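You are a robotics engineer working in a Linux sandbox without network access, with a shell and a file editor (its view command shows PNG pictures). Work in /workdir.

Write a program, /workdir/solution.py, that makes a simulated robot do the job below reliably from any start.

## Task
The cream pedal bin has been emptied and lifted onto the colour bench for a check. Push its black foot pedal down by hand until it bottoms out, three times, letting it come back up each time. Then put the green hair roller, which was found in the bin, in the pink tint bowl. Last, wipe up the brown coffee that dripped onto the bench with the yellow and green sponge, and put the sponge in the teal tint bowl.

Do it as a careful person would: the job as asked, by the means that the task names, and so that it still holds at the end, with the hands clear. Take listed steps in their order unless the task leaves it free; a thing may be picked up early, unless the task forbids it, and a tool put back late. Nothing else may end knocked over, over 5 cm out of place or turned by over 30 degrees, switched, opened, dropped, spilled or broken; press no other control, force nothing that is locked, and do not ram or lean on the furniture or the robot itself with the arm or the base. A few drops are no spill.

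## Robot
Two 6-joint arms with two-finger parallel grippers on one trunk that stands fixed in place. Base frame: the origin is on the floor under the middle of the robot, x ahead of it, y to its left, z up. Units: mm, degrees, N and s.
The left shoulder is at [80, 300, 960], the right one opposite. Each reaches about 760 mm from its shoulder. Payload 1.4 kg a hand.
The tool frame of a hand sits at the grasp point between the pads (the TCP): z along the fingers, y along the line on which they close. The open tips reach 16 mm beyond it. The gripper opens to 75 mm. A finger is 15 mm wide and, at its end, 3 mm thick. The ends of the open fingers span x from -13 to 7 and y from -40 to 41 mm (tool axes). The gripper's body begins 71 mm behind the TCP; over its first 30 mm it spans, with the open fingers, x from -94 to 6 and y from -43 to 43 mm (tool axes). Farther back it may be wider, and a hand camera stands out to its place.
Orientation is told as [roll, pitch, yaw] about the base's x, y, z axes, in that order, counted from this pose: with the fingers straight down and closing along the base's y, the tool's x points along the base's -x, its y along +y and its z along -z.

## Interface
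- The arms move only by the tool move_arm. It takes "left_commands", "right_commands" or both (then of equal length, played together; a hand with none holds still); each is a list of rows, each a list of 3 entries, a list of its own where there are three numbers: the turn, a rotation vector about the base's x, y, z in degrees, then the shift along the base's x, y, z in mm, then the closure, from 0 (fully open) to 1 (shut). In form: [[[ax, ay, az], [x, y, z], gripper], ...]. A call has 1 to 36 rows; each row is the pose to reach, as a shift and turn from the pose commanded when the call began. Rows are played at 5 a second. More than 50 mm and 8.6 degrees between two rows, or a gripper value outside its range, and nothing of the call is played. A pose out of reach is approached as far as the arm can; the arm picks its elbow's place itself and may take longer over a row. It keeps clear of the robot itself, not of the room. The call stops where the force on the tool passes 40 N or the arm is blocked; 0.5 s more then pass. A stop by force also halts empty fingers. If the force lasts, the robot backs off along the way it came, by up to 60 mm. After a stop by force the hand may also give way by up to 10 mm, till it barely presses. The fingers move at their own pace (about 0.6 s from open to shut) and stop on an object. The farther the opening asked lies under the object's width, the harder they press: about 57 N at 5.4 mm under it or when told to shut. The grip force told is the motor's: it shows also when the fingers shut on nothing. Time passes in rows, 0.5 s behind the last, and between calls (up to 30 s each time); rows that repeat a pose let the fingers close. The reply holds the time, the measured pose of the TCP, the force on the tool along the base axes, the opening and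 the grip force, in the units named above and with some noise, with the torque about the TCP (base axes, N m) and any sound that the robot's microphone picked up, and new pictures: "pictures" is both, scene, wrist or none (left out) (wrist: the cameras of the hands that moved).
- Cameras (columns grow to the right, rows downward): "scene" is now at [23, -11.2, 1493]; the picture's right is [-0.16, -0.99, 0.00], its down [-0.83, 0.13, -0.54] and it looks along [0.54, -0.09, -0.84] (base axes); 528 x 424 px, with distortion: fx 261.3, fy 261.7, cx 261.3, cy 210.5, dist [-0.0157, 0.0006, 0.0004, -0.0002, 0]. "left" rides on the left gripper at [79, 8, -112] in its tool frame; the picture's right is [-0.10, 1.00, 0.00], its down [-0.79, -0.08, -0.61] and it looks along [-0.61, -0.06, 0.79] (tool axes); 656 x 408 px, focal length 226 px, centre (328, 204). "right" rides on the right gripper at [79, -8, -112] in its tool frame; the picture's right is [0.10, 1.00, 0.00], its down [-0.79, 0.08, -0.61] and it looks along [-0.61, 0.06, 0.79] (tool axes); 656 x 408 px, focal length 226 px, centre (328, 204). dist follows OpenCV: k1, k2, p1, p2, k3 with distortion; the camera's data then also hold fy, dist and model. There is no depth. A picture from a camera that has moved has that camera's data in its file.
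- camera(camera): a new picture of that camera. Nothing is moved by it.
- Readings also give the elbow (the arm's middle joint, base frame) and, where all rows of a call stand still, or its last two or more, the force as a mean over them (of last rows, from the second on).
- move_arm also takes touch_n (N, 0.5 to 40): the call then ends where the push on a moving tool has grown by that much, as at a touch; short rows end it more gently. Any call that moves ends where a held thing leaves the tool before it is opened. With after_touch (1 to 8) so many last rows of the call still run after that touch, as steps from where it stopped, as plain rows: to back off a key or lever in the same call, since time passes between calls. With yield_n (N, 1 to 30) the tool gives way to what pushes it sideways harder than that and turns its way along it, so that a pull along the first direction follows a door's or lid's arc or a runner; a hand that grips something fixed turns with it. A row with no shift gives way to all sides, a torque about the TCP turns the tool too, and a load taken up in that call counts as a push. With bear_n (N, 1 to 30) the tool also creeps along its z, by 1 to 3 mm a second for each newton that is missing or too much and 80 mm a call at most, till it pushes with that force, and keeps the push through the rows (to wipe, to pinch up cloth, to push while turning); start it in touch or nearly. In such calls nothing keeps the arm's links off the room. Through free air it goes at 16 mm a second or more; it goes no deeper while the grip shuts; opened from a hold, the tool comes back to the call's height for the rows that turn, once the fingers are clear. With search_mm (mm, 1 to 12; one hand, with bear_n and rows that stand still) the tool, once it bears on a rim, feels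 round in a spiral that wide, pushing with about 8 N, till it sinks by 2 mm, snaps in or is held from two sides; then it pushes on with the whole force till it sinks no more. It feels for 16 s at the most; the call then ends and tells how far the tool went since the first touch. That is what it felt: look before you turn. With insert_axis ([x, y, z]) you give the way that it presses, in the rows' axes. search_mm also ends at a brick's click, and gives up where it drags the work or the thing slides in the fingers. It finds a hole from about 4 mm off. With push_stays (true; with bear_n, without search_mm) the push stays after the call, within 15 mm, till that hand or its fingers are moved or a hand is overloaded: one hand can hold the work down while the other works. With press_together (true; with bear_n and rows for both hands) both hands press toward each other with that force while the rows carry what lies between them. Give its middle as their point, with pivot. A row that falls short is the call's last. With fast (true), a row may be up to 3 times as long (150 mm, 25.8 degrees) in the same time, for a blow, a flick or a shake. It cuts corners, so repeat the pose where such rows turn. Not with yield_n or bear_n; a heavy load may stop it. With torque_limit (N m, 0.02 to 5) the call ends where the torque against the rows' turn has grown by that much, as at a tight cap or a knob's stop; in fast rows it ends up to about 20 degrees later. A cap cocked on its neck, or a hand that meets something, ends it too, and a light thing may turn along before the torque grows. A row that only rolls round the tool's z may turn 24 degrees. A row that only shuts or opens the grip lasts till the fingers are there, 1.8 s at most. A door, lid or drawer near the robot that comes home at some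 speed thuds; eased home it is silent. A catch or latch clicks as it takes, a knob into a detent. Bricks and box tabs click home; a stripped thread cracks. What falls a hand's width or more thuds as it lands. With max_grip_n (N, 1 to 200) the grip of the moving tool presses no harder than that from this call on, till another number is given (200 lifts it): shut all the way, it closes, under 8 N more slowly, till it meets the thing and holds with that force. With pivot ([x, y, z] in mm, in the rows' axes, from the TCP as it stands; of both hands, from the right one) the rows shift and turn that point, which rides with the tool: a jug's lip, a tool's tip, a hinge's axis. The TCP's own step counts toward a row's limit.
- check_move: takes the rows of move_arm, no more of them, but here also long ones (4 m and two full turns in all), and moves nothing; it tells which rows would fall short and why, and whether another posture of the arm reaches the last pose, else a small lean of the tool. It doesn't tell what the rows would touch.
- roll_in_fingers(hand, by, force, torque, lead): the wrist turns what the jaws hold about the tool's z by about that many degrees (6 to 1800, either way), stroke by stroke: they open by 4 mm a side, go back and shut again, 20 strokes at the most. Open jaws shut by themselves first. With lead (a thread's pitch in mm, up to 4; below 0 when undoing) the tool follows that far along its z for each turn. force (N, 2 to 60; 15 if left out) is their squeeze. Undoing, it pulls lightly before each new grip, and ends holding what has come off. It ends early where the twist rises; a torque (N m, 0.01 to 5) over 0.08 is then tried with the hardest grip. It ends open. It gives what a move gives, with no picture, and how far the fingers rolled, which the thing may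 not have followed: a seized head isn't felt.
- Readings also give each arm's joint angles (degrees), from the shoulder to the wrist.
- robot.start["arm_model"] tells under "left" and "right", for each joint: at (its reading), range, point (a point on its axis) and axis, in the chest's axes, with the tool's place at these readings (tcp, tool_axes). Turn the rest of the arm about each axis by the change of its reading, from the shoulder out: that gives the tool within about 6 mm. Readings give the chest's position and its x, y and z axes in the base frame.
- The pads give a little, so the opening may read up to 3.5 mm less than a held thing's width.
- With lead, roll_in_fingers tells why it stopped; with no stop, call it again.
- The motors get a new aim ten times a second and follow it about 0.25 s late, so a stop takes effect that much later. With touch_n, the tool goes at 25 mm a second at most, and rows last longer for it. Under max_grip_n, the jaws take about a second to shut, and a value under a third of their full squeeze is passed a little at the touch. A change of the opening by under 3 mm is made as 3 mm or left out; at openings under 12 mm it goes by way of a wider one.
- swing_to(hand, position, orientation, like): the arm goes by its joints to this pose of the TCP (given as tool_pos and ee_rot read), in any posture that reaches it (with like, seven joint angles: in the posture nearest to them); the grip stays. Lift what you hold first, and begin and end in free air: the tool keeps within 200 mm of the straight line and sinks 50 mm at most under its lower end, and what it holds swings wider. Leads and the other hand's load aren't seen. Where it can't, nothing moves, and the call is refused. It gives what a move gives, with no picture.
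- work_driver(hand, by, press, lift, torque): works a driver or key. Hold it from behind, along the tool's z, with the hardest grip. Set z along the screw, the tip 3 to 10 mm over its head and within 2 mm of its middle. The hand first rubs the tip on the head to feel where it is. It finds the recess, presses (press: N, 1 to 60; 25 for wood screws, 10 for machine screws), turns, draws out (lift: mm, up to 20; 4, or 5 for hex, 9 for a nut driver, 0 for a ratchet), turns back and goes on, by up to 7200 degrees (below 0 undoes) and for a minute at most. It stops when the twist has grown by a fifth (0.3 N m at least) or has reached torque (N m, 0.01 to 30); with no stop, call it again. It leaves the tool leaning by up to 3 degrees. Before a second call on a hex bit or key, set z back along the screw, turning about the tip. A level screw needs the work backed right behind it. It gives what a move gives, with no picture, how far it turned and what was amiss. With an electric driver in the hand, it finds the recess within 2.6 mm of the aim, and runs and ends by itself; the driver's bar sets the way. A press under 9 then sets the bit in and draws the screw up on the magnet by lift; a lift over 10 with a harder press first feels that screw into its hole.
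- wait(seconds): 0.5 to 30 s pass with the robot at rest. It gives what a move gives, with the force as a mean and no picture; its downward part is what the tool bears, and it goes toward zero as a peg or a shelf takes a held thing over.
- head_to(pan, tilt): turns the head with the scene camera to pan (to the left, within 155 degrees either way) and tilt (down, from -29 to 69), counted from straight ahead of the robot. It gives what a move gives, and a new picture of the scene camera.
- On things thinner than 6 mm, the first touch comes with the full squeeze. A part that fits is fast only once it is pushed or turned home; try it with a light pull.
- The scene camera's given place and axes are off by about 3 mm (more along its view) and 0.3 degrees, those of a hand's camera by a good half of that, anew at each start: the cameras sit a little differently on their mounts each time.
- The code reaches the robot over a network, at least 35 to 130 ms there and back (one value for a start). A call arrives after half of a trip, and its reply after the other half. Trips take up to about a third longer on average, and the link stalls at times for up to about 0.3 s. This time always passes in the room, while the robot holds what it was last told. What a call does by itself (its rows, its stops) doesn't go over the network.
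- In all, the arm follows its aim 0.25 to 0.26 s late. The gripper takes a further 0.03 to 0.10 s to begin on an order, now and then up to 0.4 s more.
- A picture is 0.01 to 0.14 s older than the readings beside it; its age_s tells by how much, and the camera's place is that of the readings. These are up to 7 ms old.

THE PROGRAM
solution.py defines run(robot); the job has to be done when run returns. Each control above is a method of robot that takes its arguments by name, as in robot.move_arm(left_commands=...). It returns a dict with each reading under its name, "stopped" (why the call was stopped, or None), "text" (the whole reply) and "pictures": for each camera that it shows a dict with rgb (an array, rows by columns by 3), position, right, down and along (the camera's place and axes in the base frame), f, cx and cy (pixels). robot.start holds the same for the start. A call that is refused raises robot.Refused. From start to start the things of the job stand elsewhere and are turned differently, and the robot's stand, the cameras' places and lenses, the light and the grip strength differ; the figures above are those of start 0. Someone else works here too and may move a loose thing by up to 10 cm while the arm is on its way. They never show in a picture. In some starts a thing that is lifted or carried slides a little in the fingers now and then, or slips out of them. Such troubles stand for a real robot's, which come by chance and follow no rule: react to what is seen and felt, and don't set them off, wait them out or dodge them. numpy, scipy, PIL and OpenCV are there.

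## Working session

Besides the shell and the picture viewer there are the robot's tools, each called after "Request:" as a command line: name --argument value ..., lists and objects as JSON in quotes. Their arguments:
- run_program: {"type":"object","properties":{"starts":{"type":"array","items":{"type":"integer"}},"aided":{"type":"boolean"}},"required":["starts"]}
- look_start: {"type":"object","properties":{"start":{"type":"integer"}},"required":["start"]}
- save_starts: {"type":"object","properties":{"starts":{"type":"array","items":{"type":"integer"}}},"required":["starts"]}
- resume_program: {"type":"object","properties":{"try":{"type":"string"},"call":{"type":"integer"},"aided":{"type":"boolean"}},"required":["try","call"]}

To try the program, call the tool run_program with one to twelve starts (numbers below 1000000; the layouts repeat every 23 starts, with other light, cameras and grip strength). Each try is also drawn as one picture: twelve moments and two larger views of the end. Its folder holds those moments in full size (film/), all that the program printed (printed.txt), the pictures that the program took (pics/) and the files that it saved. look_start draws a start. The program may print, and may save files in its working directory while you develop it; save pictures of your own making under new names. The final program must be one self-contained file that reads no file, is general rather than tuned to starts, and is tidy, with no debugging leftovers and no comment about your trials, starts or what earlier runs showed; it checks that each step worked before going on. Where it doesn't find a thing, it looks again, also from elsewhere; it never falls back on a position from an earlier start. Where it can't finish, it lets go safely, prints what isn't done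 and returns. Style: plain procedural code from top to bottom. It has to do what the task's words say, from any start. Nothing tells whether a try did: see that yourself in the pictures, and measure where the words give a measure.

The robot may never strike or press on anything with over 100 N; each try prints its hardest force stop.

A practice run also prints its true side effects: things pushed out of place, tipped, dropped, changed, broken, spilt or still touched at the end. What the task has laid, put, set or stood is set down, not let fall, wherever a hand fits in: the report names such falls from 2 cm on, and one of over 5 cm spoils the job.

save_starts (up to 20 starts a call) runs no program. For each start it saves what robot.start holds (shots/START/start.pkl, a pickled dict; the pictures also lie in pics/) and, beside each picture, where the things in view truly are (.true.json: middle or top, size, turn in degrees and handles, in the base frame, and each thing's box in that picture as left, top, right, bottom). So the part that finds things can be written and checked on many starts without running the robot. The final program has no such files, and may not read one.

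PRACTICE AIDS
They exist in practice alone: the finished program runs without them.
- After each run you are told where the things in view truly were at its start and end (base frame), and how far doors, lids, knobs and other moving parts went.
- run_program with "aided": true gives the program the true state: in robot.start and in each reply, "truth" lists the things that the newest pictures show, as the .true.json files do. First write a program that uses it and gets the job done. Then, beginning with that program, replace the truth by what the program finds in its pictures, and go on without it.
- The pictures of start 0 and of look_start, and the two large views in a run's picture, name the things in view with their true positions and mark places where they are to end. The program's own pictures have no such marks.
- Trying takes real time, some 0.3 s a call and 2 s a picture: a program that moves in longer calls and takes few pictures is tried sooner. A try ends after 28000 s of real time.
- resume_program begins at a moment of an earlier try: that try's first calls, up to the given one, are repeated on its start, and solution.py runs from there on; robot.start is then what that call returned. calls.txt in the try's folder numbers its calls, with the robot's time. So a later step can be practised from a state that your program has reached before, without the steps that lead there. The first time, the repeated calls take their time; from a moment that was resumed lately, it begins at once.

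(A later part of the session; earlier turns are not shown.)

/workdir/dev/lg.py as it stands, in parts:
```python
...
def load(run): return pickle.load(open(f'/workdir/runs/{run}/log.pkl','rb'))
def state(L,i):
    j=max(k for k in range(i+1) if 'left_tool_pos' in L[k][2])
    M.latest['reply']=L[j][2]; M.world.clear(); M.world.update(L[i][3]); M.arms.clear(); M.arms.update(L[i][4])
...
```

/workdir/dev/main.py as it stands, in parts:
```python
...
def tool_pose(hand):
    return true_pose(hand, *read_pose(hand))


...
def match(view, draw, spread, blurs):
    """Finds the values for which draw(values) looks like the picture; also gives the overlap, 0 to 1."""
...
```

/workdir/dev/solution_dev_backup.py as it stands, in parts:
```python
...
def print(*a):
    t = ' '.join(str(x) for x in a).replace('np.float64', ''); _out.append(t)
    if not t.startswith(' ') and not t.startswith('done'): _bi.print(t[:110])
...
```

Request:
run_program --starts '[56,57,58,59,60,61,63,65,66,67,68,79]' --aided true

```text
start 56: the program ran to its end; ended at 309 s after 157 calls; force stops 0; side effects: none; picture: runs/017_start56/film.png
truly, at the start (base frame, mm): pedal middle [590.0, -55.0, 899.0], turned to -0.0 degrees (shut 0.0, open 6.0); hair roller middle [561.0, -137.0, 887.0], turned -100.0 degrees; tint bowl middle [543.0, -480.0, 888.0], turned -127.0 degrees; sponge middle [527.0, 30.0, 876.0]; tint bowl middle [750.0, 152.0, 888.0], turned -90.0 degrees; tint brush middle [543.0, 480.0, 863.0], turned 0.0 degrees; tint brush middle [543.0, 550.0, 863.0], turned 0.0 degrees; kitchen scale tare button middle [702.0, 455.0, 879.0], slid to -0.0 (shut 0.0, open 2.0); tint bowl middle [750.0, 332.0, 888.0], turned -90.0 degrees; middle right top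 colour drawer middle [647.0, -468.0, 660.0], slid to 0.0 (shut 0.0, open 352.0); pedal bin middle [740.0, -55.0, 1032.0], turned -90.0 degrees; kitchen scale middle [788.0, 510.0, 869.0], turned -90.0 degrees; hair tress middle [844.0, -272.0, 863.0], its own corners [[715.0, -229.0, 863.0], [713.0, -304.0, 864.0], [972.0, -309.0, 863.0], [974.0, -234.0, 863.0]], 100% lying open
truly, at the end (base frame, mm): pedal middle [590.0, -55.0, 899.0], turned to -0.0 degrees (shut 0.0, open 6.0); hair roller middle [555.0, -467.0, 891.0], turned -169.0 degrees; tint bowl middle [544.0, -481.0, 888.0], turned -127.0 degrees; sponge middle [749.0, 169.0, 901.0]; tint bowl middle [749.0, 152.0, 888.0], turned -90.0 degrees; tint brush middle [543.0, 550.0, 863.0], turned 0.0 degrees; tint brush middle [543.0, 480.0, 863.0], turned 0.0 degrees; colour cream tube middle [596.0, 690.0, 869.0], turned -90.0 degrees
truly, parts that move: pedal turns from 0 (shut) to 6 (open) degrees: -0 at the start, -0 to 6.5 on the way, -0 at the end; kitchen scale tare button slides from 0 (shut) to 2 (open) mm: -0 at the start, -0 to -0 on the way, -0 at the end; middle right top colour drawer slides from 0 (shut) to 352 (open) mm: 0 at the start, 0 to 0 on the way, 0 at the end; pedal bin lid turns from 0 (shut) to 94 (open) degrees: -0 at the start, -0 to 37.3 on the way, -0 at the end; 30 vol developer pump slides from 0 (shut) to 13 (open) mm: -0 at the start, -0 to -0 on the way, -0 at the end; foil feed button slides from 0 (shut) to 3 (open) mm: -0 at the start, -0 to -0 on the way, -0 at the end; flat iron arm turns from 9 (shut) to 0 (open) degrees: 9 at the start, 9 to 9 on the way, 9 at the end; middle left colour door turns from 0 (shut) to 100 (open) degrees: 0 at the start, 0 to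 0 on the way, 0 at the end
right arm: stopped in row 4 (right hand): the arm was blocked (hand on something outside); the commanded pose 
right arm: stopped in row 4 (right hand): the arm was blocked (hand on something outside); the commanded pose 
right arm: stopped in row 4 (right hand): the arm was blocked (hand on something outside); the commanded pose

start 57: the program ran to its end; ended at 260 s after 127 calls; force stops 0; side effects: none; picture: runs/017_start57/film.png
truly, at the start (base frame, mm): pedal middle [561.0, -24.0, 899.0], turned to -0.0 degrees (shut 0.0, open 6.0); hair roller middle [521.0, -125.0, 887.0], turned -123.0 degrees; tint bowl middle [528.0, -349.0, 888.0], turned 125.0 degrees; sponge middle [505.0, 62.0, 876.0]; tint bowl middle [722.0, 183.0, 888.0], turned -90.0 degrees; tint brush middle [515.0, 511.0, 863.0], turned 0.0 degrees; tint brush middle [515.0, 581.0, 863.0], turned 0.0 degrees; middle right top colour drawer middle [597.0, -418.0, 660.0], slid to 0.0 (shut 0.0, open 352.0); tint bowl middle [722.0, 363.0, 888.0], turned -90.0 degrees; kitchen scale tare button middle [674.0, 486.0, 879.0], slid to -0.0 (shut 0.0, open 2.0); hair tress middle [794.0, -322.0, 863.0], its own corners [[665.0, -279.0, 863.0], [663.0, -354.0, 863.0], [923.0, -359.0, 863.0], [924.0, -284.0, 863.0]], 100% lying open; hair tress middle [794.0, -222.0, 863.0], its own corners [[665.0, -179.0, 863.0], [663.0, -254.0, 864.0], [922.0, -259.0, 863.0], [924.0, -184.0, 863.0]], 100% lying open; hair tress middle [794.0, -422.0, 863.0], its own corners [[665.0, -379.0, 863.0], [663.0, -454.0, 863.0], [923.0, -459.0, 863.0], [924.0, -384.0, 864.0]], 100% lying open; pedal bin middle [711.0, -24.0, 1032.0], turned -90.0 degrees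; kitchen scale middle [760.0, 541.0, 869.0], turned -90.0 degrees; middle left colour door middle [438.0, 177.0, 458.0], turned to 0.0 degrees (shut 0.0, open 100.0)
truly, at the end (base frame, mm): pedal middle [561.0, -24.0, 899.0], turned to -0.0 degrees (shut 0.0, open 6.0); hair roller middle [542.0, -364.0, 891.0], turned -168.0 degrees; tint bowl middle [528.0, -349.0, 888.0], turned 125.0 degrees; sponge middle [721.0, 198.0, 899.0]; tint bowl middle [720.0, 183.0, 888.0], turned -89.0 degrees; tint brush middle [515.0, 511.0, 863.0], turned 0.0 degrees; tint brush middle [515.0, 581.0, 863.0], turned 0.0 degrees; colour cream tube middle [546.0, 740.0, 869.0], turned -90.0 degrees
truly, parts that move: pedal turns from 0 (shut) to 6 (open) degrees: -0 at the start, -0 to 6.5 on the way, -0 at the end; middle right top colour drawer slides from 0 (shut) to 352 (open) mm: 0 at the start, 0 to 0 on the way, 0 at the end; kitchen scale tare button slides from 0 (shut) to 2 (open) mm: -0 at the start, -0 to -0 on the way, -0 at the end; middle left colour door turns from 0 (shut) to 100 (open) degrees: 0 at the start, 0 to 0 on the way, 0 at the end; pedal bin lid turns from 0 (shut) to 94 (open) degrees: -0 at the start, -0 to 31.7 on the way, -0 at the end; 30 vol developer pump slides from 0 (shut) to 13 (open) mm: -0 at the start, -0 to -0 on the way, -0 at the end; flat iron arm turns from 9 (shut) to 0 (open) degrees: 9 at the start, 9 to 9 on the way, 9 at the end; foil feed button slides from 0 (shut) to 3 (open) mm: -0 at the start, -0 to -0 on the way, -0 at the end
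left arm: stopped in row 6 (left hand): the held thing left the tool; the commanded pose is now the measured o

start 58: the program ran to its end; ended at 242 s after 118 calls; force stops 0; side effects: none; picture: runs/017_start58/film.png
truly, at the start (base frame, mm): pedal middle [501.0, 45.0, 899.0], turned to -0.0 degrees (shut 0.0, open 6.0); hair roller middle [475.0, -85.0, 887.0], turned 153.0 degrees; tint bowl middle [476.0, -223.0, 888.0], turned -180.0 degrees; sponge middle [454.0, 184.0, 876.0]; tint bowl middle [661.0, 252.0, 888.0], turned -90.0 degrees; tint brush middle [454.0, 580.0, 863.0], turned 0.0 degrees; tint bowl middle [661.0, 432.0, 888.0], turned -90.0 degrees; kitchen scale tare button middle [613.0, 555.0, 879.0], slid to -0.0 (shut 0.0, open 2.0); middle right top colour drawer middle [547.0, -368.0, 660.0], slid to 0.0 (shut 0.0, open 352.0); tint brush middle [454.0, 650.0, 863.0], turned 0.0 degrees; pedal bin middle [651.0, 45.0, 1032.0], turned -90.0 degrees; kitchen scale middle [699.0, 610.0, 869.0], turned -90.0 degrees; middle left colour door middle [388.0, 227.0, 458.0], turned to 0.0 degrees (shut 0.0, open 100.0); hair tress middle [744.0, -272.0, 863.0], its own corners [[615.0, -229.0, 863.0], [613.0, -304.0, 863.0], [873.0, -309.0, 863.0], [874.0, -234.0, 863.0]], 100% lying open; hair tress middle [744.0, -372.0, 863.0], its own corners [[615.0, -329.0, 863.0], [613.0, -404.0, 863.0], [873.0, -409.0, 863.0], [874.0, -334.0, 864.0]], 100% lying open
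truly, at the end (base frame, mm): pedal middle [501.0, 45.0, 899.0], turned to -0.0 degrees (shut 0.0, open 6.0); hair roller middle [493.0, -226.0, 891.0], turned -174.0 degrees; tint bowl middle [476.0, -223.0, 888.0], turned -180.0 degrees; sponge middle [660.0, 270.0, 897.0]; tint bowl middle [660.0, 252.0, 888.0], turned -89.0 degrees; tint brush middle [454.0, 580.0, 863.0], turned 0.0 degrees; tint brush middle [454.0, 650.0, 863.0], turned 0.0 degrees; paddle brush middle [420.0, -826.0, 874.0], turned -93.0 degrees; colour cream tube middle [496.0, 790.0, 869.0], turned -90.0 degrees
truly, parts that move: pedal turns from 0 (shut) to 6 (open) degrees: -0 at the start, -0 to 6.5 on the way, -0 at the end; kitchen scale tare button slides from 0 (shut) to 2 (open) mm: -0 at the start, -0 to -0 on the way, -0 at the end; middle right top colour drawer slides from 0 (shut) to 352 (open) mm: 0 at the start, 0 to 0 on the way, 0 at the end; middle left colour door turns from 0 (shut) to 100 (open) degrees: 0 at the start, 0 to 0 on the way, 0 at the end; pedal bin lid turns from 0 (shut) to 94 (open) degrees: -0 at the start, -0 to 38.8 on the way, -0 at the end; wringer crank turns from 0 (shut) to 360 (open) degrees: 0 at the start, 0 to 0 on the way, 0 at the end; 30 vol developer pump slides from 0 (shut) to 13 (open) mm: -0 at the start, -0 to -0 on the way, -0 at the end; 20 vol developer pump slides from 0 (shut) to 13 (open) mm: -0 at the start, -0 to -0 on the way, -0 at the end

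start 59: the program ran to its end; ended at 244 s after 119 calls; force stops 0; side effects: none; picture: runs/017_start59/film.png
truly, at the start (base frame, mm): pedal middle [548.0, -5.0, 899.0], turned to -0.0 degrees (shut 0.0, open 6.0); hair roller middle [531.0, -95.0, 887.0], turned -123.0 degrees; tint bowl middle [527.0, -420.0, 888.0], turned -137.0 degrees; sponge middle [512.0, 163.0, 876.0]; tint bowl middle [709.0, 202.0, 888.0], turned -90.0 degrees; tint brush middle [502.0, 530.0, 863.0], turned 0.0 degrees; middle right top colour drawer middle [597.0, -418.0, 660.0], slid to 0.0 (shut 0.0, open 352.0); tint bowl middle [709.0, 382.0, 888.0], turned -90.0 degrees; tint brush middle [502.0, 600.0, 863.0], turned 0.0 degrees; kitchen scale tare button middle [661.0, 505.0, 879.0], slid to -0.0 (shut 0.0, open 2.0); hair tress middle [794.0, -322.0, 863.0], its own corners [[665.0, -279.0, 863.0], [663.0, -354.0, 863.0], [923.0, -359.0, 863.0], [924.0, -284.0, 863.0]], 100% lying open; hair tress middle [794.0, -222.0, 863.0], its own corners [[665.0, -179.0, 863.0], [663.0, -254.0, 864.0], [922.0, -259.0, 863.0], [924.0, -184.0, 863.0]], 100% lying open; hair tress middle [794.0, -422.0, 863.0], its own corners [[665.0, -379.0, 863.0], [663.0, -454.0, 863.0], [923.0, -459.0, 863.0], [924.0, -384.0, 864.0]], 100% lying open; pedal bin middle [698.0, -5.0, 1032.0], turned -90.0 degrees; kitchen scale middle [747.0, 560.0, 869.0], turned -90.0 degrees; middle left colour door middle [438.0, 177.0, 458.0], turned to 0.0 degrees (shut 0.0, open 100.0)
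truly, at the end (base frame, mm): pedal middle [548.0, -5.0, 899.0], turned to -0.0 degrees (shut 0.0, open 6.0); hair roller middle [541.0, -412.0, 891.0], turned 169.0 degrees; tint bowl middle [527.0, -420.0, 888.0], turned -137.0 degrees; sponge middle [709.0, 221.0, 898.0]; tint bowl middle [708.0, 202.0, 888.0], turned -90.0 degrees; tint brush middle [502.0, 530.0, 863.0], turned 0.0 degrees; tint brush middle [502.0, 600.0, 863.0], turned 0.0 degrees; colour cream tube middle [546.0, 740.0, 869.0], turned -90.0 degrees
truly, parts that move: pedal turns from 0 (shut) to 6 (open) degrees: -0 at the start, -0 to 6.5 on the way, -0 at the end; middle right top colour drawer slides from 0 (shut) to 352 (open) mm: 0 at the start, 0 to 0 on the way, 0 at the end; kitchen scale tare button slides from 0 (shut) to 2 (open) mm: -0 at the start, -0 to -0 on the way, -0 at the end; middle left colour door turns from 0 (shut) to 100 (open) degrees: 0 at the start, 0 to 0 on the way, 0 at the end; pedal bin lid turns from 0 (shut) to 94 (open) degrees: -0 at the start, -0 to 30.9 on the way, -0 at the end; 30 vol developer pump slides from 0 (shut) to 13 (open) mm: -0 at the start, -0 to -0 on the way, -0 at the end; foil feed button slides from 0 (shut) to 3 (open) mm: -0 at the start, -0 to -0 on the way, -0 at the end; flat iron arm turns from 9 (shut) to 0 (open) degrees: 9 at the start, 9 to 9 on the way, 9 at the end

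start 60: the program ran to its end; ended at 266 s after 129 calls; force stops 0; side effects: none; picture: runs/017_start60/film.png
truly, at the start (base frame, mm): pedal middle [538.0, 45.0, 899.0], turned to -0.0 degrees (shut 0.0, open 6.0); hair roller middle [506.0, -22.0, 887.0], turned 122.0 degrees; tint bowl middle [550.0, -274.0, 888.0], turned -131.0 degrees; sponge middle [489.0, 133.0, 876.0]; tint bowl middle [699.0, 252.0, 888.0], turned -90.0 degrees; tint brush middle [492.0, 580.0, 863.0], turned 0.0 degrees; middle right top colour drawer middle [597.0, -368.0, 660.0], slid to 0.0 (shut 0.0, open 352.0); tint bowl middle [699.0, 432.0, 888.0], turned -90.0 degrees; kitchen scale tare button middle [651.0, 555.0, 879.0], slid to -0.0 (shut 0.0, open 2.0); tint brush middle [492.0, 650.0, 863.0], turned 0.0 degrees; pedal bin middle [688.0, 45.0, 1032.0], turned -90.0 degrees; hair tress middle [794.0, -272.0, 863.0], its own corners [[665.0, -229.0, 863.0], [663.0, -304.0, 863.0], [923.0, -309.0, 863.0], [924.0, -234.0, 863.0]], 100% lying open; hair tress middle [794.0, -372.0, 863.0], its own corners [[665.0, -329.0, 863.0], [663.0, -404.0, 863.0], [923.0, -409.0, 863.0], [924.0, -334.0, 864.0]], 100% lying open; hair tress middle [794.0, -172.0, 863.0], its own corners [[665.0, -129.0, 863.0], [663.0, -204.0, 864.0], [922.0, -209.0, 863.0], [924.0, -134.0, 863.0]], 100% lying open; middle left colour door middle [438.0, 227.0, 458.0], turned to 0.0 degrees (shut 0.0, open 100.0)
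truly, at the end (base frame, mm): pedal middle [538.0, 45.0, 899.0], turned to -0.0 degrees (shut 0.0, open 6.0); hair roller middle [565.0, -258.0, 891.0], turned 78.0 degrees; tint bowl middle [551.0, -273.0, 888.0], turned -131.0 degrees; sponge middle [693.0, 271.0, 897.0]; tint bowl middle [694.0, 253.0, 888.0], turned -89.0 degrees; tint brush middle [492.0, 580.0, 863.0], turned 0.0 degrees; tint brush middle [492.0, 650.0, 863.0], turned 0.0 degrees; paddle brush middle [470.0, -826.0, 874.0], turned -93.0 degrees
truly, parts that move: pedal turns from 0 (shut) to 6 (open) degrees: -0 at the start, -0 to 6.5 on the way, -0 at the end; middle right top colour drawer slides from 0 (shut) to 352 (open) mm: 0 at the start, 0 to 0 on the way, 0 at the end; kitchen scale tare button slides from 0 (shut) to 2 (open) mm: -0 at the start, -0 to -0 on the way, -0 at the end; middle left colour door turns from 0 (shut) to 100 (open) degrees: 0 at the start, 0 to 0 on the way, 0 at the end; pedal bin lid turns from 0 (shut) to 94 (open) degrees: -0 at the start, -0 to 16.6 on the way, -0 at the end; 30 vol developer pump slides from 0 (shut) to 13 (open) mm: -0 at the start, -0 to -0 on the way, -0 at the end; foil feed button slides from 0 (shut) to 3 (open) mm: -0 at the start, -0 to -0 on the way, -0 at the end; flat iron arm turns from 9 (shut) to 0 (open) degrees: 9 at the start, 9 to 9 on the way, 9 at the end
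left arm: stopped in row 5 (left hand): the held thing left the tool; the commanded pose is now the measured o
left arm: stopped in row 6 (left hand): the held thing left the tool; the commanded pose is now the measured o
left arm: stopped in row 6 (left hand): the held thing left the tool; the commanded pose is now the measured o
left arm: stopped in row 6 (left hand): the held thing left the tool; the commanded pose is now the measured o
left arm: stopped in row 5 (left hand): the held thing left the tool; the commanded pose is now the measured o

start 61: the program ran to its end; ended at 248 s after 117 calls; force stops 0; side effects: none; picture: runs/017_start61/film.png
truly, at the start (base frame, mm): pedal middle [536.0, -55.0, 899.0], turned to -0.0 degrees (shut 0.0, open 6.0); hair roller middle [502.0, -152.0, 887.0], turned 13.0 degrees; tint bowl middle [484.0, -352.0, 888.0], turned 54.0 degrees; sponge middle [471.0, 90.0, 876.0]; tint bowl middle [682.0, 163.0, 888.0], turned 174.0 degrees; tint brush middle [490.0, 480.0, 863.0], turned 0.0 degrees; tint brush middle [490.0, 550.0, 863.0], turned 0.0 degrees; tint bowl middle [697.0, 332.0, 888.0], turned -90.0 degrees; kitchen scale middle [735.0, 510.0, 869.0], turned -90.0 degrees; middle right top colour drawer middle [597.0, -468.0, 660.0], slid to 0.0 (shut 0.0, open 352.0); tube cap middle [610.0, 690.0, 874.0], turned -90.0 degrees
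truly, at the end (base frame, mm): pedal middle [536.0, -55.0, 899.0], turned to -0.0 degrees (shut 0.0, open 6.0); hair roller middle [477.0, -369.0, 891.0], turned -28.0 degrees; tint bowl middle [484.0, -352.0, 888.0], turned 54.0 degrees; sponge middle [700.0, 160.0, 898.0]; tint bowl middle [682.0, 163.0, 888.0], turned 175.0 degrees; tint brush middle [490.0, 550.0, 863.0], turned 0.0 degrees; tint brush middle [490.0, 480.0, 863.0], turned 0.0 degrees; colour cream tube middle [546.0, 690.0, 869.0], turned -90.0 degrees; colour cream tube middle [546.0, 745.0, 869.0], turned -90.0 degrees; tube cap middle [610.0, 690.0, 874.0], turned -90.0 degrees
truly, parts that move: pedal turns from 0 (shut) to 6 (open) degrees: -0 at the start, -0 to 6.5 on the way, -0 at the end; middle right top colour drawer slides from 0 (shut) to 352 (open) mm: 0 at the start, 0 to 0 on the way, 0 at the end; wringer crank turns from 0 (shut) to 360 (open) degrees: 0 at the start, 0 to 0 on the way, 0 at the end; pedal bin lid turns from 0 (shut) to 94 (open) degrees: -0 at the start, -0 to 31.3 on the way, -0 at the end; 30 vol developer pump slides from 0 (shut) to 13 (open) mm: -0 at the start, -0 to -0 on the way, -0 at the end; foil feed button slides from 0 (shut) to 3 (open) mm: -0 at the start, -0 to -0 on the way, -0 at the end; kitchen scale tare button slides from 0 (shut) to 2 (open) mm: -0 at the start, -0 to -0 on the way, -0 at the end; middle left colour door turns from 0 (shut) to 100 (open) degrees: 0 at the start, 0 to 0 on the way, 0 at the end

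start 63: the program ran to its end; ended at 249 s after 120 calls; force stops 0; side effects: none; picture: runs/017_start63/film.png
truly, at the start (base frame, mm): pedal middle [611.0, -29.0, 899.0], turned to -0.0 degrees (shut 0.0, open 6.0); hair roller middle [585.0, -150.0, 887.0], turned 59.0 degrees; tint bowl middle [573.0, -286.0, 888.0], turned -171.0 degrees; sponge middle [532.0, 77.0, 876.0]; tint bowl middle [739.0, 189.0, 888.0], turned -179.0 degrees; tint brush middle [565.0, 506.0, 863.0], turned 0.0 degrees; tint brush middle [565.0, 576.0, 863.0], turned 0.0 degrees; middle right top colour drawer middle [647.0, -418.0, 660.0], slid to 0.0 (shut 0.0, open 352.0); kitchen scale tare button middle [724.0, 481.0, 879.0], slid to -0.0 (shut 0.0, open 2.0); tint bowl middle [772.0, 358.0, 888.0], turned -90.0 degrees; hair tress middle [844.0, -322.0, 863.0], its own corners [[715.0, -279.0, 863.0], [713.0, -354.0, 863.0], [973.0, -359.0, 863.0], [974.0, -284.0, 863.0]], 100% lying open
truly, at the end (base frame, mm): pedal middle [611.0, -29.0, 899.0], turned to -0.0 degrees (shut 0.0, open 6.0); hair roller middle [589.0, -283.0, 891.0], turned 74.0 degrees; tint bowl middle [573.0, -286.0, 888.0], turned -171.0 degrees; sponge middle [755.0, 190.0, 900.0]; tint bowl middle [735.0, 189.0, 888.0], turned -179.0 degrees; tint brush middle [565.0, 506.0, 863.0], turned 0.0 degrees; tint brush middle [565.0, 576.0, 863.0], turned 0.0 degrees
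truly, parts that move: pedal turns from 0 (shut) to 6 (open) degrees: -0 at the start, -0 to 6.5 on the way, -0 at the end; middle right top colour drawer slides from 0 (shut) to 352 (open) mm: 0 at the start, 0 to 0 on the way, 0 at the end; kitchen scale tare button slides from 0 (shut) to 2 (open) mm: -0 at the start, -0 to -0 on the way, -0 at the end; pedal bin lid turns from 0 (shut) to 94 (open) degrees: -0 at the start, -0 to 27.8 on the way, -0 at the end; 30 vol developer pump slides from 0 (shut) to 13 (open) mm: -0 at the start, -0 to -0 on the way, -0 at the end; middle left colour door turns from 0 (shut) to 100 (open) degrees: 0 at the start, 0 to 0 on the way, 0 at the end; wringer crank turns from 0 (shut) to 360 (open) degrees: 0 at the start, 0 to 0 on the way, 0 at the end; 20 vol developer pump slides from 0 (shut) to 13 (open) mm: -0 at the start, -0 to -0 on the way, -0 at the end

start 65: the program ran to its end; ended at 248 s after 126 calls; force stops 0; side effects: none; picture: runs/017_start65/film.png
truly, at the start (base frame, mm): pedal middle [511.0, 54.0, 899.0], turned to -0.0 degrees (shut 0.0, open 6.0); hair roller middle [469.0, 4.0, 887.0], turned 165.0 degrees; tint bowl middle [515.0, -229.0, 888.0], turned -4.0 degrees; sponge middle [421.0, 234.0, 876.0]; tint bowl middle [672.0, 261.0, 888.0], turned -90.0 degrees; middle right top colour drawer middle [547.0, -368.0, 660.0], slid to 0.0 (shut 0.0, open 352.0); tint brush middle [465.0, 589.0, 863.0], turned 0.0 degrees; tint bowl middle [672.0, 441.0, 888.0], turned -90.0 degrees; tint brush middle [465.0, 659.0, 863.0], turned 0.0 degrees; kitchen scale tare button middle [624.0, 564.0, 879.0], slid to -0.0 (shut 0.0, open 2.0); pedal bin middle [661.0, 54.0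, 1032.0], turned -90.0 degrees; hair tress middle [744.0, -272.0, 863.0], its own corners [[615.0, -229.0, 863.0], [613.0, -304.0, 863.0], [873.0, -309.0, 863.0], [874.0, -234.0, 863.0]], 100% lying open; middle left colour door middle [388.0, 227.0, 458.0], turned to 0.0 degrees (shut 0.0, open 100.0); hair tress middle [744.0, -372.0, 863.0], its own corners [[615.0, -329.0, 863.0], [613.0, -404.0, 863.0], [873.0, -409.0, 863.0], [874.0, -334.0, 864.0]], 100% lying open
truly, at the end (base frame, mm): pedal middle [511.0, 54.0, 899.0], turned to -0.0 degrees (shut 0.0, open 6.0); hair roller middle [502.0, -228.0, 891.0], turned 131.0 degrees; tint bowl middle [515.0, -229.0, 888.0], turned -4.0 degrees; sponge middle [675.0, 280.0, 899.0]; tint bowl middle [674.0, 261.0, 888.0], turned -91.0 degrees; tint brush middle [465.0, 589.0, 863.0], turned 0.0 degrees; tint brush middle [465.0, 659.0, 863.0], turned 0.0 degrees; colour cream tube middle [496.0, 790.0, 869.0], turned -90.0 degrees; paddle brush middle [420.0, -826.0, 874.0], turned -93.0 degrees; colour cream tube middle [496.0, 845.0, 869.0], turned -90.0 degrees
truly, parts that move: pedal turns from 0 (shut) to 6 (open) degrees: -0 at the start, -0 to 6.5 on the way, -0 at the end; middle right top colour drawer slides from 0 (shut) to 352 (open) mm: 0 at the start, 0 to 0 on the way, 0 at the end; kitchen scale tare button slides from 0 (shut) to 2 (open) mm: -0 at the start, -0 to -0 on the way, -0 at the end; middle left colour door turns from 0 (shut) to 100 (open) degrees: 0 at the start, 0 to 0 on the way, 0 at the end; pedal bin lid turns from 0 (shut) to 94 (open) degrees: -0 at the start, -0 to 33.1 on the way, -0 at the end; 30 vol developer pump slides from 0 (shut) to 13 (open) mm: -0 at the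 start, -0 to -0 on the way, -0 at the end; wringer crank turns from 0 (shut) to 360 (open) degrees: 0 at the start, 0 to 0 on the way, 0 at the end; 20 vol developer pump slides from 0 (shut) to 13 (open) mm: -0 at the start, -0 to -0 on the way, -0 at the end
left arm: stopped in row 4 (left hand): the arm was blocked (hand on something outside); the commanded pose is

start 66: the program ran to its end; ended at 259 s after 122 calls; force stops 0; side effects: none; picture: runs/017_start66/film.png
truly, at the start (base frame, mm): pedal middle [539.0, -5.0, 899.0], turned to -0.0 degrees (shut 0.0, open 6.0); hair roller middle [490.0, -99.0, 887.0], turned 103.0 degrees; tint bowl middle [515.0, -245.0, 888.0], turned 179.0 degrees; sponge middle [504.0, 132.0, 876.0]; tint bowl middle [733.0, 212.0, 888.0], turned -176.0 degrees; tint brush middle [492.0, 530.0, 863.0], turned 0.0 degrees; tint bowl middle [699.0, 382.0, 888.0], turned -90.0 degrees; tint brush middle [492.0, 600.0, 863.0], turned 0.0 degrees; kitchen scale tare button middle [651.0, 505.0, 879.0], slid to -0.0 (shut 0.0, open 2.0); middle right top colour drawer middle [597.0, -418.0, 660.0], slid to 0.0 (shut 0.0, open 352.0); pedal bin middle [689.0, -5.0, 1032.0], turned -90.0 degrees; kitchen scale middle [737.0, 560.0, 869.0], turned -90.0 degrees; middle left colour door middle [438.0, 177.0, 458.0], turned to 0.0 degrees (shut 0.0, open 100.0)
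truly, at the end (base frame, mm): pedal middle [539.0, -5.0, 899.0], turned to -0.0 degrees (shut 0.0, open 6.0); hair roller middle [534.0, -247.0, 891.0], turned 77.0 degrees; tint bowl middle [515.0, -245.0, 888.0], turned 179.0 degrees; sponge middle [751.0, 210.0, 900.0]; tint bowl middle [731.0, 211.0, 888.0], turned -175.0 degrees; tint brush middle [492.0, 530.0, 863.0], turned 0.0 degrees; tint brush middle [492.0, 600.0, 863.0], turned 0.0 degrees; colour cream tube middle [546.0, 740.0, 869.0], turned -90.0 degrees
truly, parts that move: pedal turns from 0 (shut) to 6 (open) degrees: -0 at the start, -0 to 6.5 on the way, -0 at the end; kitchen scale tare button slides from 0 (shut) to 2 (open) mm: -0 at the start, -0 to -0 on the way, -0 at the end; middle right top colour drawer slides from 0 (shut) to 352 (open) mm: 0 at the start, 0 to 0 on the way, 0 at the end; middle left colour door turns from 0 (shut) to 100 (open) degrees: 0 at the start, 0 to 0 on the way, 0 at the end; pedal bin lid turns from 0 (shut) to 94 (open) degrees: -0 at the start, -0 to 34.9 on the way, -0 at the end; 30 vol developer pump slides from 0 (shut) to 13 (open) mm: -0 at the start, -0 to -0 on the way, -0 at the end; 20 vol developer pump slides from 0 (shut) to 13 (open) mm: -0 at the start, -0 to -0 on the way, -0 at the end; wringer crank turns from 0 (shut) to 360 (open) degrees: 0 at the start, 0 to 0 on the way, 0 at the end

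start 67: the program ran to its end; ended at 249 s after 121 calls; force stops 0; side effects: none; picture: runs/017_start67/film.png
truly, at the start (base frame, mm): pedal middle [546.0, -55.0, 899.0], turned to -0.0 degrees (shut 0.0, open 6.0); hair roller middle [473.0, -223.0, 887.0], turned 108.0 degrees; tint bowl middle [572.0, -394.0, 888.0], turned -88.0 degrees; sponge middle [549.0, 131.0, 876.0]; tint bowl middle [706.0, 152.0, 888.0], turned -90.0 degrees; tint brush middle [499.0, 480.0, 863.0], turned 0.0 degrees; tint brush middle [499.0, 550.0, 863.0], turned 0.0 degrees; tint bowl middle [706.0, 332.0, 888.0], turned -90.0 degrees; middle right top colour drawer middle [597.0, -468.0, 660.0], slid to 0.0 (shut 0.0, open 352.0); pedal bin middle [696.0, -55.0, 1032.0], turned -90.0 degrees; hair tress middle [794.0, -272.0, 863.0], its own corners [[665.0, -229.0, 863.0], [663.0, -304.0, 864.0], [922.0, -309.0, 863.0], [924.0, -234.0, 863.0]], 100% lying open; hair tress middle [794.0, -372.0, 863.0], its own corners [[665.0, -329.0, 863.0], [663.0, -404.0, 863.0], [923.0, -409.0, 863.0], [924.0, -334.0, 863.0]], 100% lying open; kitchen scale middle [744.0, 510.0, 869.0], turned -90.0 degrees; hair tress middle [794.0, -472.0, 863.0], its own corners [[665.0, -429.0, 863.0], [663.0, -504.0, 863.0], [923.0, -509.0, 863.0], [924.0, -434.0, 864.0]], 100% lying open
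truly, at the end (base frame, mm): pedal middle [546.0, -55.0, 899.0], turned to -0.0 degrees (shut 0.0, open 6.0); hair roller middle [567.0, -378.0, 891.0], turned 93.0 degrees; tint bowl middle [572.0, -394.0, 888.0], turned -88.0 degrees; sponge middle [702.0, 168.0, 900.0]; tint bowl middle [701.0, 151.0, 888.0], turned -91.0 degrees; tint brush middle [499.0, 550.0, 863.0], turned 0.0 degrees; tint brush middle [499.0, 480.0, 863.0], turned 0.0 degrees; colour cream tube middle [546.0, 690.0, 869.0], turned -90.0 degrees; colour cream tube middle [546.0, 745.0, 869.0], turned -90.0 degrees
truly, parts that move: pedal turns from 0 (shut) to 6 (open) degrees: -0 at the start, -0 to 6.5 on the way, -0 at the end; middle right top colour drawer slides from 0 (shut) to 352 (open) mm: 0 at the start, 0 to 0 on the way, 0 at the end; wringer crank turns from 0 (shut) to 360 (open) degrees: 0 at the start, 0 to 0 on the way, 0 at the end; pedal bin lid turns from 0 (shut) to 94 (open) degrees: -0 at the start, -0 to 28.1 on the way, -0 at the end; 30 vol developer pump slides from 0 (shut) to 13 (open) mm: -0 at the start, -0 to -0 on the way, -0 at the end; flat iron arm turns from 9 (shut) to 0 (open) degrees: 9 at the start, 9 to 9 on the way, 9 at the end; foil feed button slides from 0 (shut) to 3 (open) mm: -0 at the start, -0 to -0 on the way, -0 at the end; 20 vol developer pump slides from 0 (shut) to 13 (open) mm: -0 at the start, -0 to -0 on the way, -0 at the end

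start 68: the program ran to its end; ended at 248 s after 119 calls; force stops 0; side effects: none; picture: runs/017_start68/film.png
truly, at the start (base frame, mm): pedal middle [561.0, 12.0, 899.0], turned to -0.0 degrees (shut 0.0, open 6.0); hair roller middle [496.0, -130.0, 887.0], turned 149.0 degrees; tint bowl middle [545.0, -323.0, 888.0], turned -173.0 degrees; sponge middle [516.0, 126.0, 876.0]; tint bowl middle [722.0, 219.0, 888.0], turned -90.0 degrees; tint brush middle [515.0, 547.0, 863.0], turned 0.0 degrees; middle right top colour drawer middle [597.0, -418.0, 660.0], slid to 0.0 (shut 0.0, open 352.0); tint bowl middle [722.0, 399.0, 888.0], turned -90.0 degrees; tint brush middle [515.0, 617.0, 863.0], turned 0.0 degrees; kitchen scale tare button middle [674.0, 522.0, 879.0], slid to -0.0 (shut 0.0, open 2.0); hair tress middle [794.0, -322.0, 863.0], its own corners [[665.0, -279.0, 863.0], [663.0, -354.0, 863.0], [923.0, -359.0, 863.0], [924.0, -284.0, 863.0]], 100% lying open; hair tress middle [794.0, -222.0, 863.0], its own corners [[665.0, -179.0, 863.0], [663.0, -254.0, 864.0], [922.0, -259.0, 863.0], [924.0, -184.0, 863.0]], 100% lying open; hair tress middle [794.0, -422.0, 863.0], its own corners [[665.0, -379.0, 863.0], [663.0, -454.0, 863.0], [923.0, -459.0, 863.0], [924.0, -384.0, 864.0]], 100% lying open; pedal bin middle [711.0, 12.0, 1032.0], turned -90.0 degrees
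truly, at the end (base frame, mm): pedal middle [561.0, 12.0, 899.0], turned to -0.0 degrees (shut 0.0, open 6.0); hair roller middle [565.0, -321.0, 891.0], turned 125.0 degrees; tint bowl middle [545.0, -323.0, 888.0], turned -173.0 degrees; sponge middle [724.0, 238.0, 897.0]; tint bowl middle [722.0, 219.0, 888.0], turned -90.0 degrees; tint brush middle [515.0, 547.0, 863.0], turned 0.0 degrees; tint brush middle [515.0, 617.0, 863.0], turned 0.0 degrees; colour cream tube middle [546.0, 740.0, 869.0], turned -90.0 degrees
truly, parts that move: pedal turns from 0 (shut) to 6 (open) degrees: -0 at the start, -0 to 6.5 on the way, -0 at the end; middle right top colour drawer slides from 0 (shut) to 352 (open) mm: 0 at the start, 0 to 0 on the way, 0 at the end; kitchen scale tare button slides from 0 (shut) to 2 (open) mm: -0 at the start, -0 to -0 on the way, -0 at the end; pedal bin lid turns from 0 (shut) to 94 (open) degrees: -0 at the start, -0 to 36.4 on the way, -0 at the end; 30 vol developer pump slides from 0 (shut) to 13 (open) mm: -0 at the start, -0 to -0 on the way, -0 at the end; foil feed button slides from 0 (shut) to 3 (open) mm: -0 at the start, -0 to -0 on the way, -0 at the end; flat iron arm turns from 9 (shut) to 0 (open) degrees: 9 at the start, 9 to 9 on the way, 9 at the end; middle left colour door turns from 0 (shut) to 100 (open) degrees: 0 at the start, 0 to 0 on the way, 0 at the end

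start 79: the program ran to its end; ended at 316 s after 159 calls; force stops 0; side effects: none; picture: runs/017_start79/film.png
truly, at the start (base frame, mm): pedal middle [590.0, -55.0, 899.0], turned to -0.0 degrees (shut 0.0, open 6.0); hair roller middle [561.0, -137.0, 887.0], turned -100.0 degrees; tint bowl middle [543.0, -480.0, 888.0], turned -127.0 degrees; sponge middle [527.0, 30.0, 876.0]; tint bowl middle [750.0, 152.0, 888.0], turned -90.0 degrees; tint brush middle [543.0, 480.0, 863.0], turned 0.0 degrees; tint brush middle [543.0, 550.0, 863.0], turned 0.0 degrees; kitchen scale tare button middle [702.0, 455.0, 879.0], slid to -0.0 (shut 0.0, open 2.0); tint bowl middle [750.0, 332.0, 888.0], turned -90.0 degrees; middle right top colour drawer middle [647.0, -468.0, 660.0], slid to 0.0 (shut 0.0, open 352.0); pedal bin middle [740.0, -55.0, 1032.0], turned -90.0 degrees; kitchen scale middle [788.0, 510.0, 869.0], turned -90.0 degrees; hair tress middle [844.0, -272.0, 863.0], its own corners [[715.0, -229.0, 863.0], [713.0, -304.0, 864.0], [972.0, -309.0, 863.0], [974.0, -234.0, 863.0]], 100% lying open
truly, at the end (base frame, mm): pedal middle [590.0, -55.0, 899.0], turned to -0.0 degrees (shut 0.0, open 6.0); hair roller middle [554.0, -467.0, 891.0], turned -168.0 degrees; tint bowl middle [543.0, -480.0, 888.0], turned -127.0 degrees; sponge middle [751.0, 170.0, 900.0]; tint bowl middle [750.0, 152.0, 888.0], turned -90.0 degrees; tint brush middle [543.0, 550.0, 863.0], turned 0.0 degrees; tint brush middle [543.0, 480.0, 863.0], turned 0.0 degrees
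truly, parts that move: pedal turns from 0 (shut) to 6 (open) degrees: -0 at the start, -0 to 6.5 on the way, -0 at the end; kitchen scale tare button slides from 0 (shut) to 2 (open) mm: -0 at the start, -0 to -0 on the way, -0 at the end; middle right top colour drawer slides from 0 (shut) to 352 (open) mm: 0 at the start, 0 to 0 on the way, 0 at the end; pedal bin lid turns from 0 (shut) to 94 (open) degrees: -0 at the start, -0 to 36.3 on the way, -0 at the end; 30 vol developer pump slides from 0 (shut) to 13 (open) mm: -0 at the start, -0 to -0 on the way, -0 at the end; foil feed button slides from 0 (shut) to 3 (open) mm: -0 at the start, -0 to -0 on the way, -0 at the end; flat iron arm turns from 9 (shut) to 0 (open) degrees: 9 at the start, 9 to 9 on the way, 9 at the end; middle left colour door turns from 0 (shut) to 100 (open) degrees: 0 at the start, 0 to 0 on the way, 0 at the end
```

```bash
cd /workdir; for s in 56 65; do echo "--- $s"; grep -B5 -A3 "was blocked" runs/017_start$s/dev.txt | cut -c1-130 | head -22; done; echo "--- 60"; sed -n '/grip plan.*left/,$p' runs/017_start60/dev.txt | grep -v "sight\|miss" | cut -c1-120 | head -50; echo; for d in runs/017_*; do echo -n "$d "; python - "$d" <<'EOF'
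import re,sys
P=[];last=99
for l in open(sys.argv[1]+'/dev.txt'):
    m=re.match(r'\s+push ([\d.]+) .*\[([-\d.]*)\]$',l.rstrip())
    if m:
        f=float(m[1])
        if f==5: P.append(0)
        P[-1]=max(P[-1],float(m[2] or 0))
print(P, [l.split()[1] for l in open(sys.argv[1]+'/dev.txt') if 'brownness' in l])
EOF
done
```

```text
--- 56
   push 17.0 [-3. -0.  1.] [0.9, 0.0, 15.2]  [0.3]
   push 20.0 [ -5.  -0. -12.] [1.2, 1.3, 14.9]  [2.9]
      call 21 40.4 ['heard: click']
   push 23.0 [ -5.  -1. -29.] [4.7, 2.5, 19.4] heard: click [6.5]
   push 26.0 [ -7.  -1. -36.] [-2.6, -1.2, 23.9]  [6.5]
right arm: stopped in row 4 (right hand): the arm was blocked (hand on something outside); the commanded pose is now the measured 
      call 24 46.6 ['heard: thud']
   push 29.0 [-16.  -6.  12.] [-4.5, -1.3, -2.5]  [-0.0]
   push 5.0 [-3. -0.  8.] [0.9, 1.1, 7.3]  [0.0]
   push 17.0 [-6. -1.  1.] [-3.0, -0.3, 13.8]  [0.4]
   push 20.0 [ -8.  -1. -14.] [1.8, 0.7, 15.5]  [3.3]
      call 34 70.0 ['heard: click']
   push 23.0 [ -8.  -1. -29.] [2.7, 1.2, 19.1] heard: click [6.5]
   push 26.0 [-10.  -2. -37.] [1.2, 0.7, 25.3]  [6.5]
right arm: stopped in row 4 (right hand): the arm was blocked (hand on something outside); the commanded pose is now the measured 
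      call 37 76.1 ['heard: thud']
   push 29.0 [-19.  -7.  11.] [-0.7, -0.9, -3.5]  [0.0]
   push 5.0 [-4. -0.  8.] [1.4, 1.4, 8.6]  [0.0]
   push 17.0 [-7. -1.  1.] [0.8, 1.2, 15.2]  [0.3]
   push 20.0 [ -8.  -2. -15.] [2.1, 1.8, 15.1]  [3.6]
      call 47 99.3 ['heard: click']
   push 23.0 [ -9.  -1. -30.] [3.1, 1.3, 20.9] heard: click [6.5]
--- 65
   push 14.0 [-5.  5.  1.] [-1.4, 0.5, 15.3]  [0.3]
   push 17.0 [ -6.   4. -12.] [-1.1, 1.1, 14.7]  [3.2]
      call 34 65.4 ['heard: click']
   push 20.0 [ -8.   6. -29.] [-0.4, 0.7, 18.0] heard: click [6.5]
   push 23.0 [ -9.   7. -35.] [-0.8, 0.7, 25.9]  [6.5]
left arm: stopped in row 4 (left hand): the arm was blocked (hand on something outside); the commanded pose is now the measured on
      call 37 71.5 ['heard: thud']
   push 26.0 [-20.  11.  14.] [0.5, 0.6, -3.2]  [-0.0]
   push 5.0 [-1.  1.  5.] [0.4, 0.3, 10.0]  [0.0]
--- 60
   grip plan {'score': (6.54482356555964), 'gap': (13.113218930368658), 'hand': 'left', 'p': array([481.47025627, 133.57
      T 85 176.7 sponge [490, 133, 877] None
   pedal gap 16.6
      T 86 178.8 sponge [491, 133, 912] None
left arm: stopped in row 5 (left hand): the held thing left the tool; the commanded pose is now the measured one
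      T 87 181.4 sponge [480, 139, 962] None
   sits 0.82 slid [ 0.1 11.  -0.6] middle [-7.6 -0.  14.6] tilt 40 grip 33.2 9.6
   wipe plan (0, 42, (76.0), (92.0))
      T 89 185.1 sponge [524, 367, 928] None
      T 90 186.8 sponge [524, 370, 895] None
      T 91 188.9 sponge [514, 368, 878] None
left arm: stopped in row 6 (left hand): the held thing left the tool; the commanded pose is now the measured one
      T 92 190.3 sponge [509, 367, 879] None
      T 93 192.9 sponge [497, 365, 930] None
   wipe plan (0, 42, (76.0), (92.0))
      T 94 194.4 sponge [521, 369, 930] None
      T 95 196.1 sponge [524, 370, 894] None
      T 96 198.5 sponge [516, 369, 878] None
left arm: stopped in row 6 (left hand): the held thing left the tool; the commanded pose is now the measured one
      T 97 199.8 sponge [511, 368, 879] None
      T 98 202.5 sponge [499, 365, 930] None
      T 99 204.3 sponge [506, 448, 930] None
   brownness 0.59 1.0 False
   wipe plan (0, 30, (98.0), (102.0))
      T 101 206.6 sponge [525, 375, 932] None
      T 102 208.3 sponge [528, 374, 894] None
      T 103 211.2 sponge [521, 372, 878] None
left arm: stopped in row 6 (left hand): the held thing left the tool; the commanded pose is now the measured one
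      T 104 212.9 sponge [513, 370, 885] None
      T 105 215.6 sponge [500, 368, 936] None
      T 106 217.4 sponge [509, 451, 935] None
   brownness 0.595 1.0 False
   wipe plan (0, 31, (98.0), (100.0))
      T 108 219.5 sponge [526, 376, 932] None
      T 109 221.1 sponge [528, 373, 894] None
      T 110 223.0 sponge [519, 370, 878] None
   wipe height -6.008215699569064
      T 111 230.8 sponge [502, 277, 877] None
      T 112 238.7 sponge [549, 354, 877] None
      T 113 239.6 sponge [547, 367, 877] None
      T 114 241.5 sponge [539, 372, 879] None
left arm: stopped in row 5 (left hand): the held thing left the tool; the commanded pose is now the measured one
      T 115 244.2 sponge [527, 370, 929] None
      T 116 246.0 sponge [507, 450, 926] None
   brownness 0.019 1.0 False
   sits 0.81 slid [-1.7  5.2  0.3] middle [-7.5  0.  25.6] tilt 40 grip 33.2 9.6
   bowl plan (0, 0, 0, 4, 34, array([685., 278., 914.]))
      T 119 250.1 sponge [643, 276, 977] None
   bowl plan (0, 0, 0, 4, 34, array([685., 278., 914.]))
      T 121 252.2 sponge [693, 272, 967] None

runs/017_start56 [6.5, 6.5, 6.5] ['0.025', '0.007']
runs/017_start57 [6.5, 6.5, 6.5] ['0.047', '0.013', '0.006']
runs/017_start58 [6.5, 6.5, 6.5] ['0.008', '0.004']
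runs/017_start59 [6.5, 6.5, 6.5] ['0.02', '0.008']
runs/017_start60 [6.5, 6.5, 6.5] ['0.59', '0.595', '0.019', '0.004']
runs/017_start61 [6.5, 6.5, 6.5] ['0.01', '0.007']
runs/017_start63 [6.5, 6.5, 6.5] ['0.016', '0.005']
runs/017_start65 [6.5, 6.5, 6.5] ['0.024', '0.006']
runs/017_start66 [6.5, 6.5, 6.5] ['0.011', '0.006']
runs/017_start67 [6.5, 6.5, 6.5] ['0.018', '0.01']
runs/017_start68 [6.5, 6.5, 6.5] ['0.016', '0.01']
runs/017_start79 [6.5, 6.5, 6.5] ['0.023', '0.007']
```

```bash
cd /workdir; export OMP_NUM_THREADS=1; python - <<'EOF'
import re,glob,numpy as np
inc=[]
for d in sorted(glob.glob('/workdir/runs/01[0-9]_*/dev.txt')):
    prev=None;clk=False;lf=99
    for l in open(d):
        m=re.match(r'\s+push ([\d.]+) (?:travel [-\d.]+ )?\[(.*?)\] \[(.*?)\] (.*)\[(.*?)\]',l)
        if m:
            f=float(m[1]); z=float(m[2].split()[2]); a=float(m[5] or 'nan')
            if f<=lf: clk=False; prev=None
            if clk and prev is not None and prev[0]>z: inc.append((prev[0]-z,prev[1],a))
            clk=clk or 'click' in m[4]; prev=(z,a); lf=f
inc=np.array(inc)
print('at bottom before:',np.percentile(inc[inc[:,1]>=6.4,0],[0,50,90,100]))
print('not at bottom before:',sorted(set(map(tuple,inc[inc[:,1]<6.4].round(1).tolist()))))
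EOF
python - <<'EOF'
import sys,glob; sys.path.insert(0,'/workdir/dev')
from lg import *
for d in sorted(glob.glob('/workdir/runs/01[0-9]_*/log.pkl')):
    run=d.split('/')[-2]
    if run.startswith('016'): continue
    L=load(run); out=[]; first=None; last=None
    for i,e in enumerate(L):
        if e[0]!='move_arm' or 'left_commands' not in e[1]: continue
        h=e[4]['left']['held']
        t=[t for t in e[2].get('truth') or [] if t['name']=='sponge']
        if t and (h or e[2]['stopped']):
            state(L,i); p,R=M.tool_pose('left'); m=(np.array(t[0]['centre'])-p)@R
            if t[0]['centre'][2]>900 and (first is None): first=(m.round(),h and h['middle'].round(),h and h['tilt'])
            if t[0]['centre'][0]<600: last=m.round()
            if e[2]['stopped'] and 'held' in e[2]['stopped']: out.append((i,e[2]['left_opening'],e[2]['left_grasp_force']))
    print(run,first,last,out)
EOF
```

```text
at bottom before: [1. 5. 8. 9.]
not at bottom before: [(3.0, 5.0, 5.4), (4.0, 5.0, 5.4), (5.0, 5.0, 5.4), (6.0, 6.1, 6.5), (7.0, 5.5, 6.5), (7.0, 5.8, 6.5), (8.0, 5.3, 6.5), (8.0, 6.2, 6.5), (9.0, 4.0, 5.0), (9.0, 5.2, 6.5), (9.0, 5.3, 6.5), (9.0, 5.5, 6.5), (9.0, 5.9, 6.5), (10.0, 4.3, 5.0), (10.0, 4.8, 6.5), (11.0, 3.9, 5.0), (11.0, 4.3, 6.5), (11.0, 4.7, 6.5), (11.0, 4.8, 6.5), (11.0, 4.9, 6.5), (12.0, 4.4, 6.5), (12.0, 4.5, 6.5), (13.0, 4.1, 6.5), (14.0, 4.0, 6.5)]
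010_start10 (array([ 3., -3., 10.]), array([2., 0., 7.]), 45) [  8. -24.  -9.] []
010_start20 (array([11., -4.,  3.]), array([ 5., -0.,  2.]), 45) [12.  1. -3.] []
010_start24 (array([10., -6.,  5.]), array([5., 0., 5.]), 40) [10. -1.  6.] []
010_start26 (array([12.,  2., 13.]), array([ 7., -0., 10.]), 35) [4. 7. 9.] [(88, 35.0, 6.9), (96, 35.0, 7.4), (102, 35.0, 7.3)]
011_start29 (array([ 5., -4.,  3.]), array([ 1.,  0., -0.]), 40) [ 7. -3. -2.] [(102, 32.9, 11.4)]
011_start30 (array([ 9., -4.,  3.]), array([6., 0., 2.]), 45) [ 12. -10.  -7.] []
011_start32 (array([ 4., -3., 11.]), array([ 4., -0.,  8.]), 40) [13. -3.  5.] []
011_start34 None None []
011_start35 (array([ 9., -4.,  7.]), array([ 2., -0.,  9.]), 40) [10. -7.  7.] []
011_start36 (array([ 10., -12.,   3.]), array([ 3., -0.,  3.]), 40) [17.  3. -7.] [(100, 33.3, 10.6), (106, 32.8, 11.6)]
012_start34 (array([ 3., -2., 12.]), array([ 1.,  0., 11.]), 40) [-2.  9.  7.] []
012_start38 (array([ 6., -7.,  2.]), array([ 3., -0.,  1.]), 40) [  4. -13.   1.] []
012_start39 (array([ 9., -2.,  9.]), array([6., 0., 5.]), 40) [13.  0.  4.] []
012_start41 (array([ 6.,  1., 27.]), array([-6.,  0., 17.]), 45) [ 1.  3. 20.] []
012_start44 (array([ 6., -3.,  8.]), array([5., 0., 3.]), 40) [5. 2. 9.] []
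012_start45 (array([ 8., -3.,  4.]), array([4., 0., 3.]), 40) [ 3. 12.  3.] []
015_start38 (array([ 8., -6.,  5.]), array([5., 0., 4.]), 40) [  5. -10.   4.] []
015_start41 (array([-11.,   4.,  22.]), array([-9.,  0., 17.]), 35) [ 8. -5.  5.] []
015_start55 (array([ 4.,  3., 16.]), array([ 0.,  0., 13.]), 45) [ 1.  3. 10.] [(13, 32.9, 8.7)]
015_start62 (array([ 8., -1.,  7.]), array([5., 0., 4.]), 35) [8. 1. 4.] []
017_start56 (array([8., 3., 4.]), array([ 4., -0.,  2.]), 45) [ 7. -9. -6.] []
017_start57 (array([ 1.,  0., 16.]), array([ 0.,  0., 11.]), 40) [1. 4. 7.] [(95, 33.1, 9.5)]
017_start58 (array([ 8., -3.,  3.]), array([ 4., -0.,  2.]), 40) [ 7. -7.  3.] []
017_start59 (array([ 5., -2.,  4.]), array([ 3., -0.,  5.]), 40) [7. 3. 2.] []
017_start60 (array([ 1., -4., 11.]), array([-8., -0., 15.]), 40) [-0. -4. 10.] [(86, 33.2, 9.5), (91, 33.5, 9.9), (92, 33.2, 9.5), (96, 33.5, 10.3), (97, 33.2, 9.8), (103, 30.8, 11.8), (104, 33.2, 9.5), (114, 33.2, 9.5)]
017_start61 (array([-0., -0.,  5.]), array([3., 0., 4.]), 40) [-1. -4.  3.] []
017_start63 (array([ 7., -3., 11.]), array([7., 0., 6.]), 40) [11. -9. 16.] []
017_start65 (array([ 9., -1.,  4.]), array([ 5., -0.,  3.]), 40) [9. 1. 5.] []
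017_start66 (array([ 4., -5., 11.]), array([ 8., -0.,  5.]), 40) [11.  7.  2.] []
017_start67 (array([ 8., -6.,  3.]), array([4., 0., 4.]), 40) [8. 1. 3.] []
017_start68 (array([ 6., -9.,  4.]), array([ 3., -0.,  4.]), 40) [ 5.  9. -2.] []
017_start79 (array([ 3., -6.,  6.]), array([2., 0., 3.]), 45) [  7. -19.  -9.] []
```

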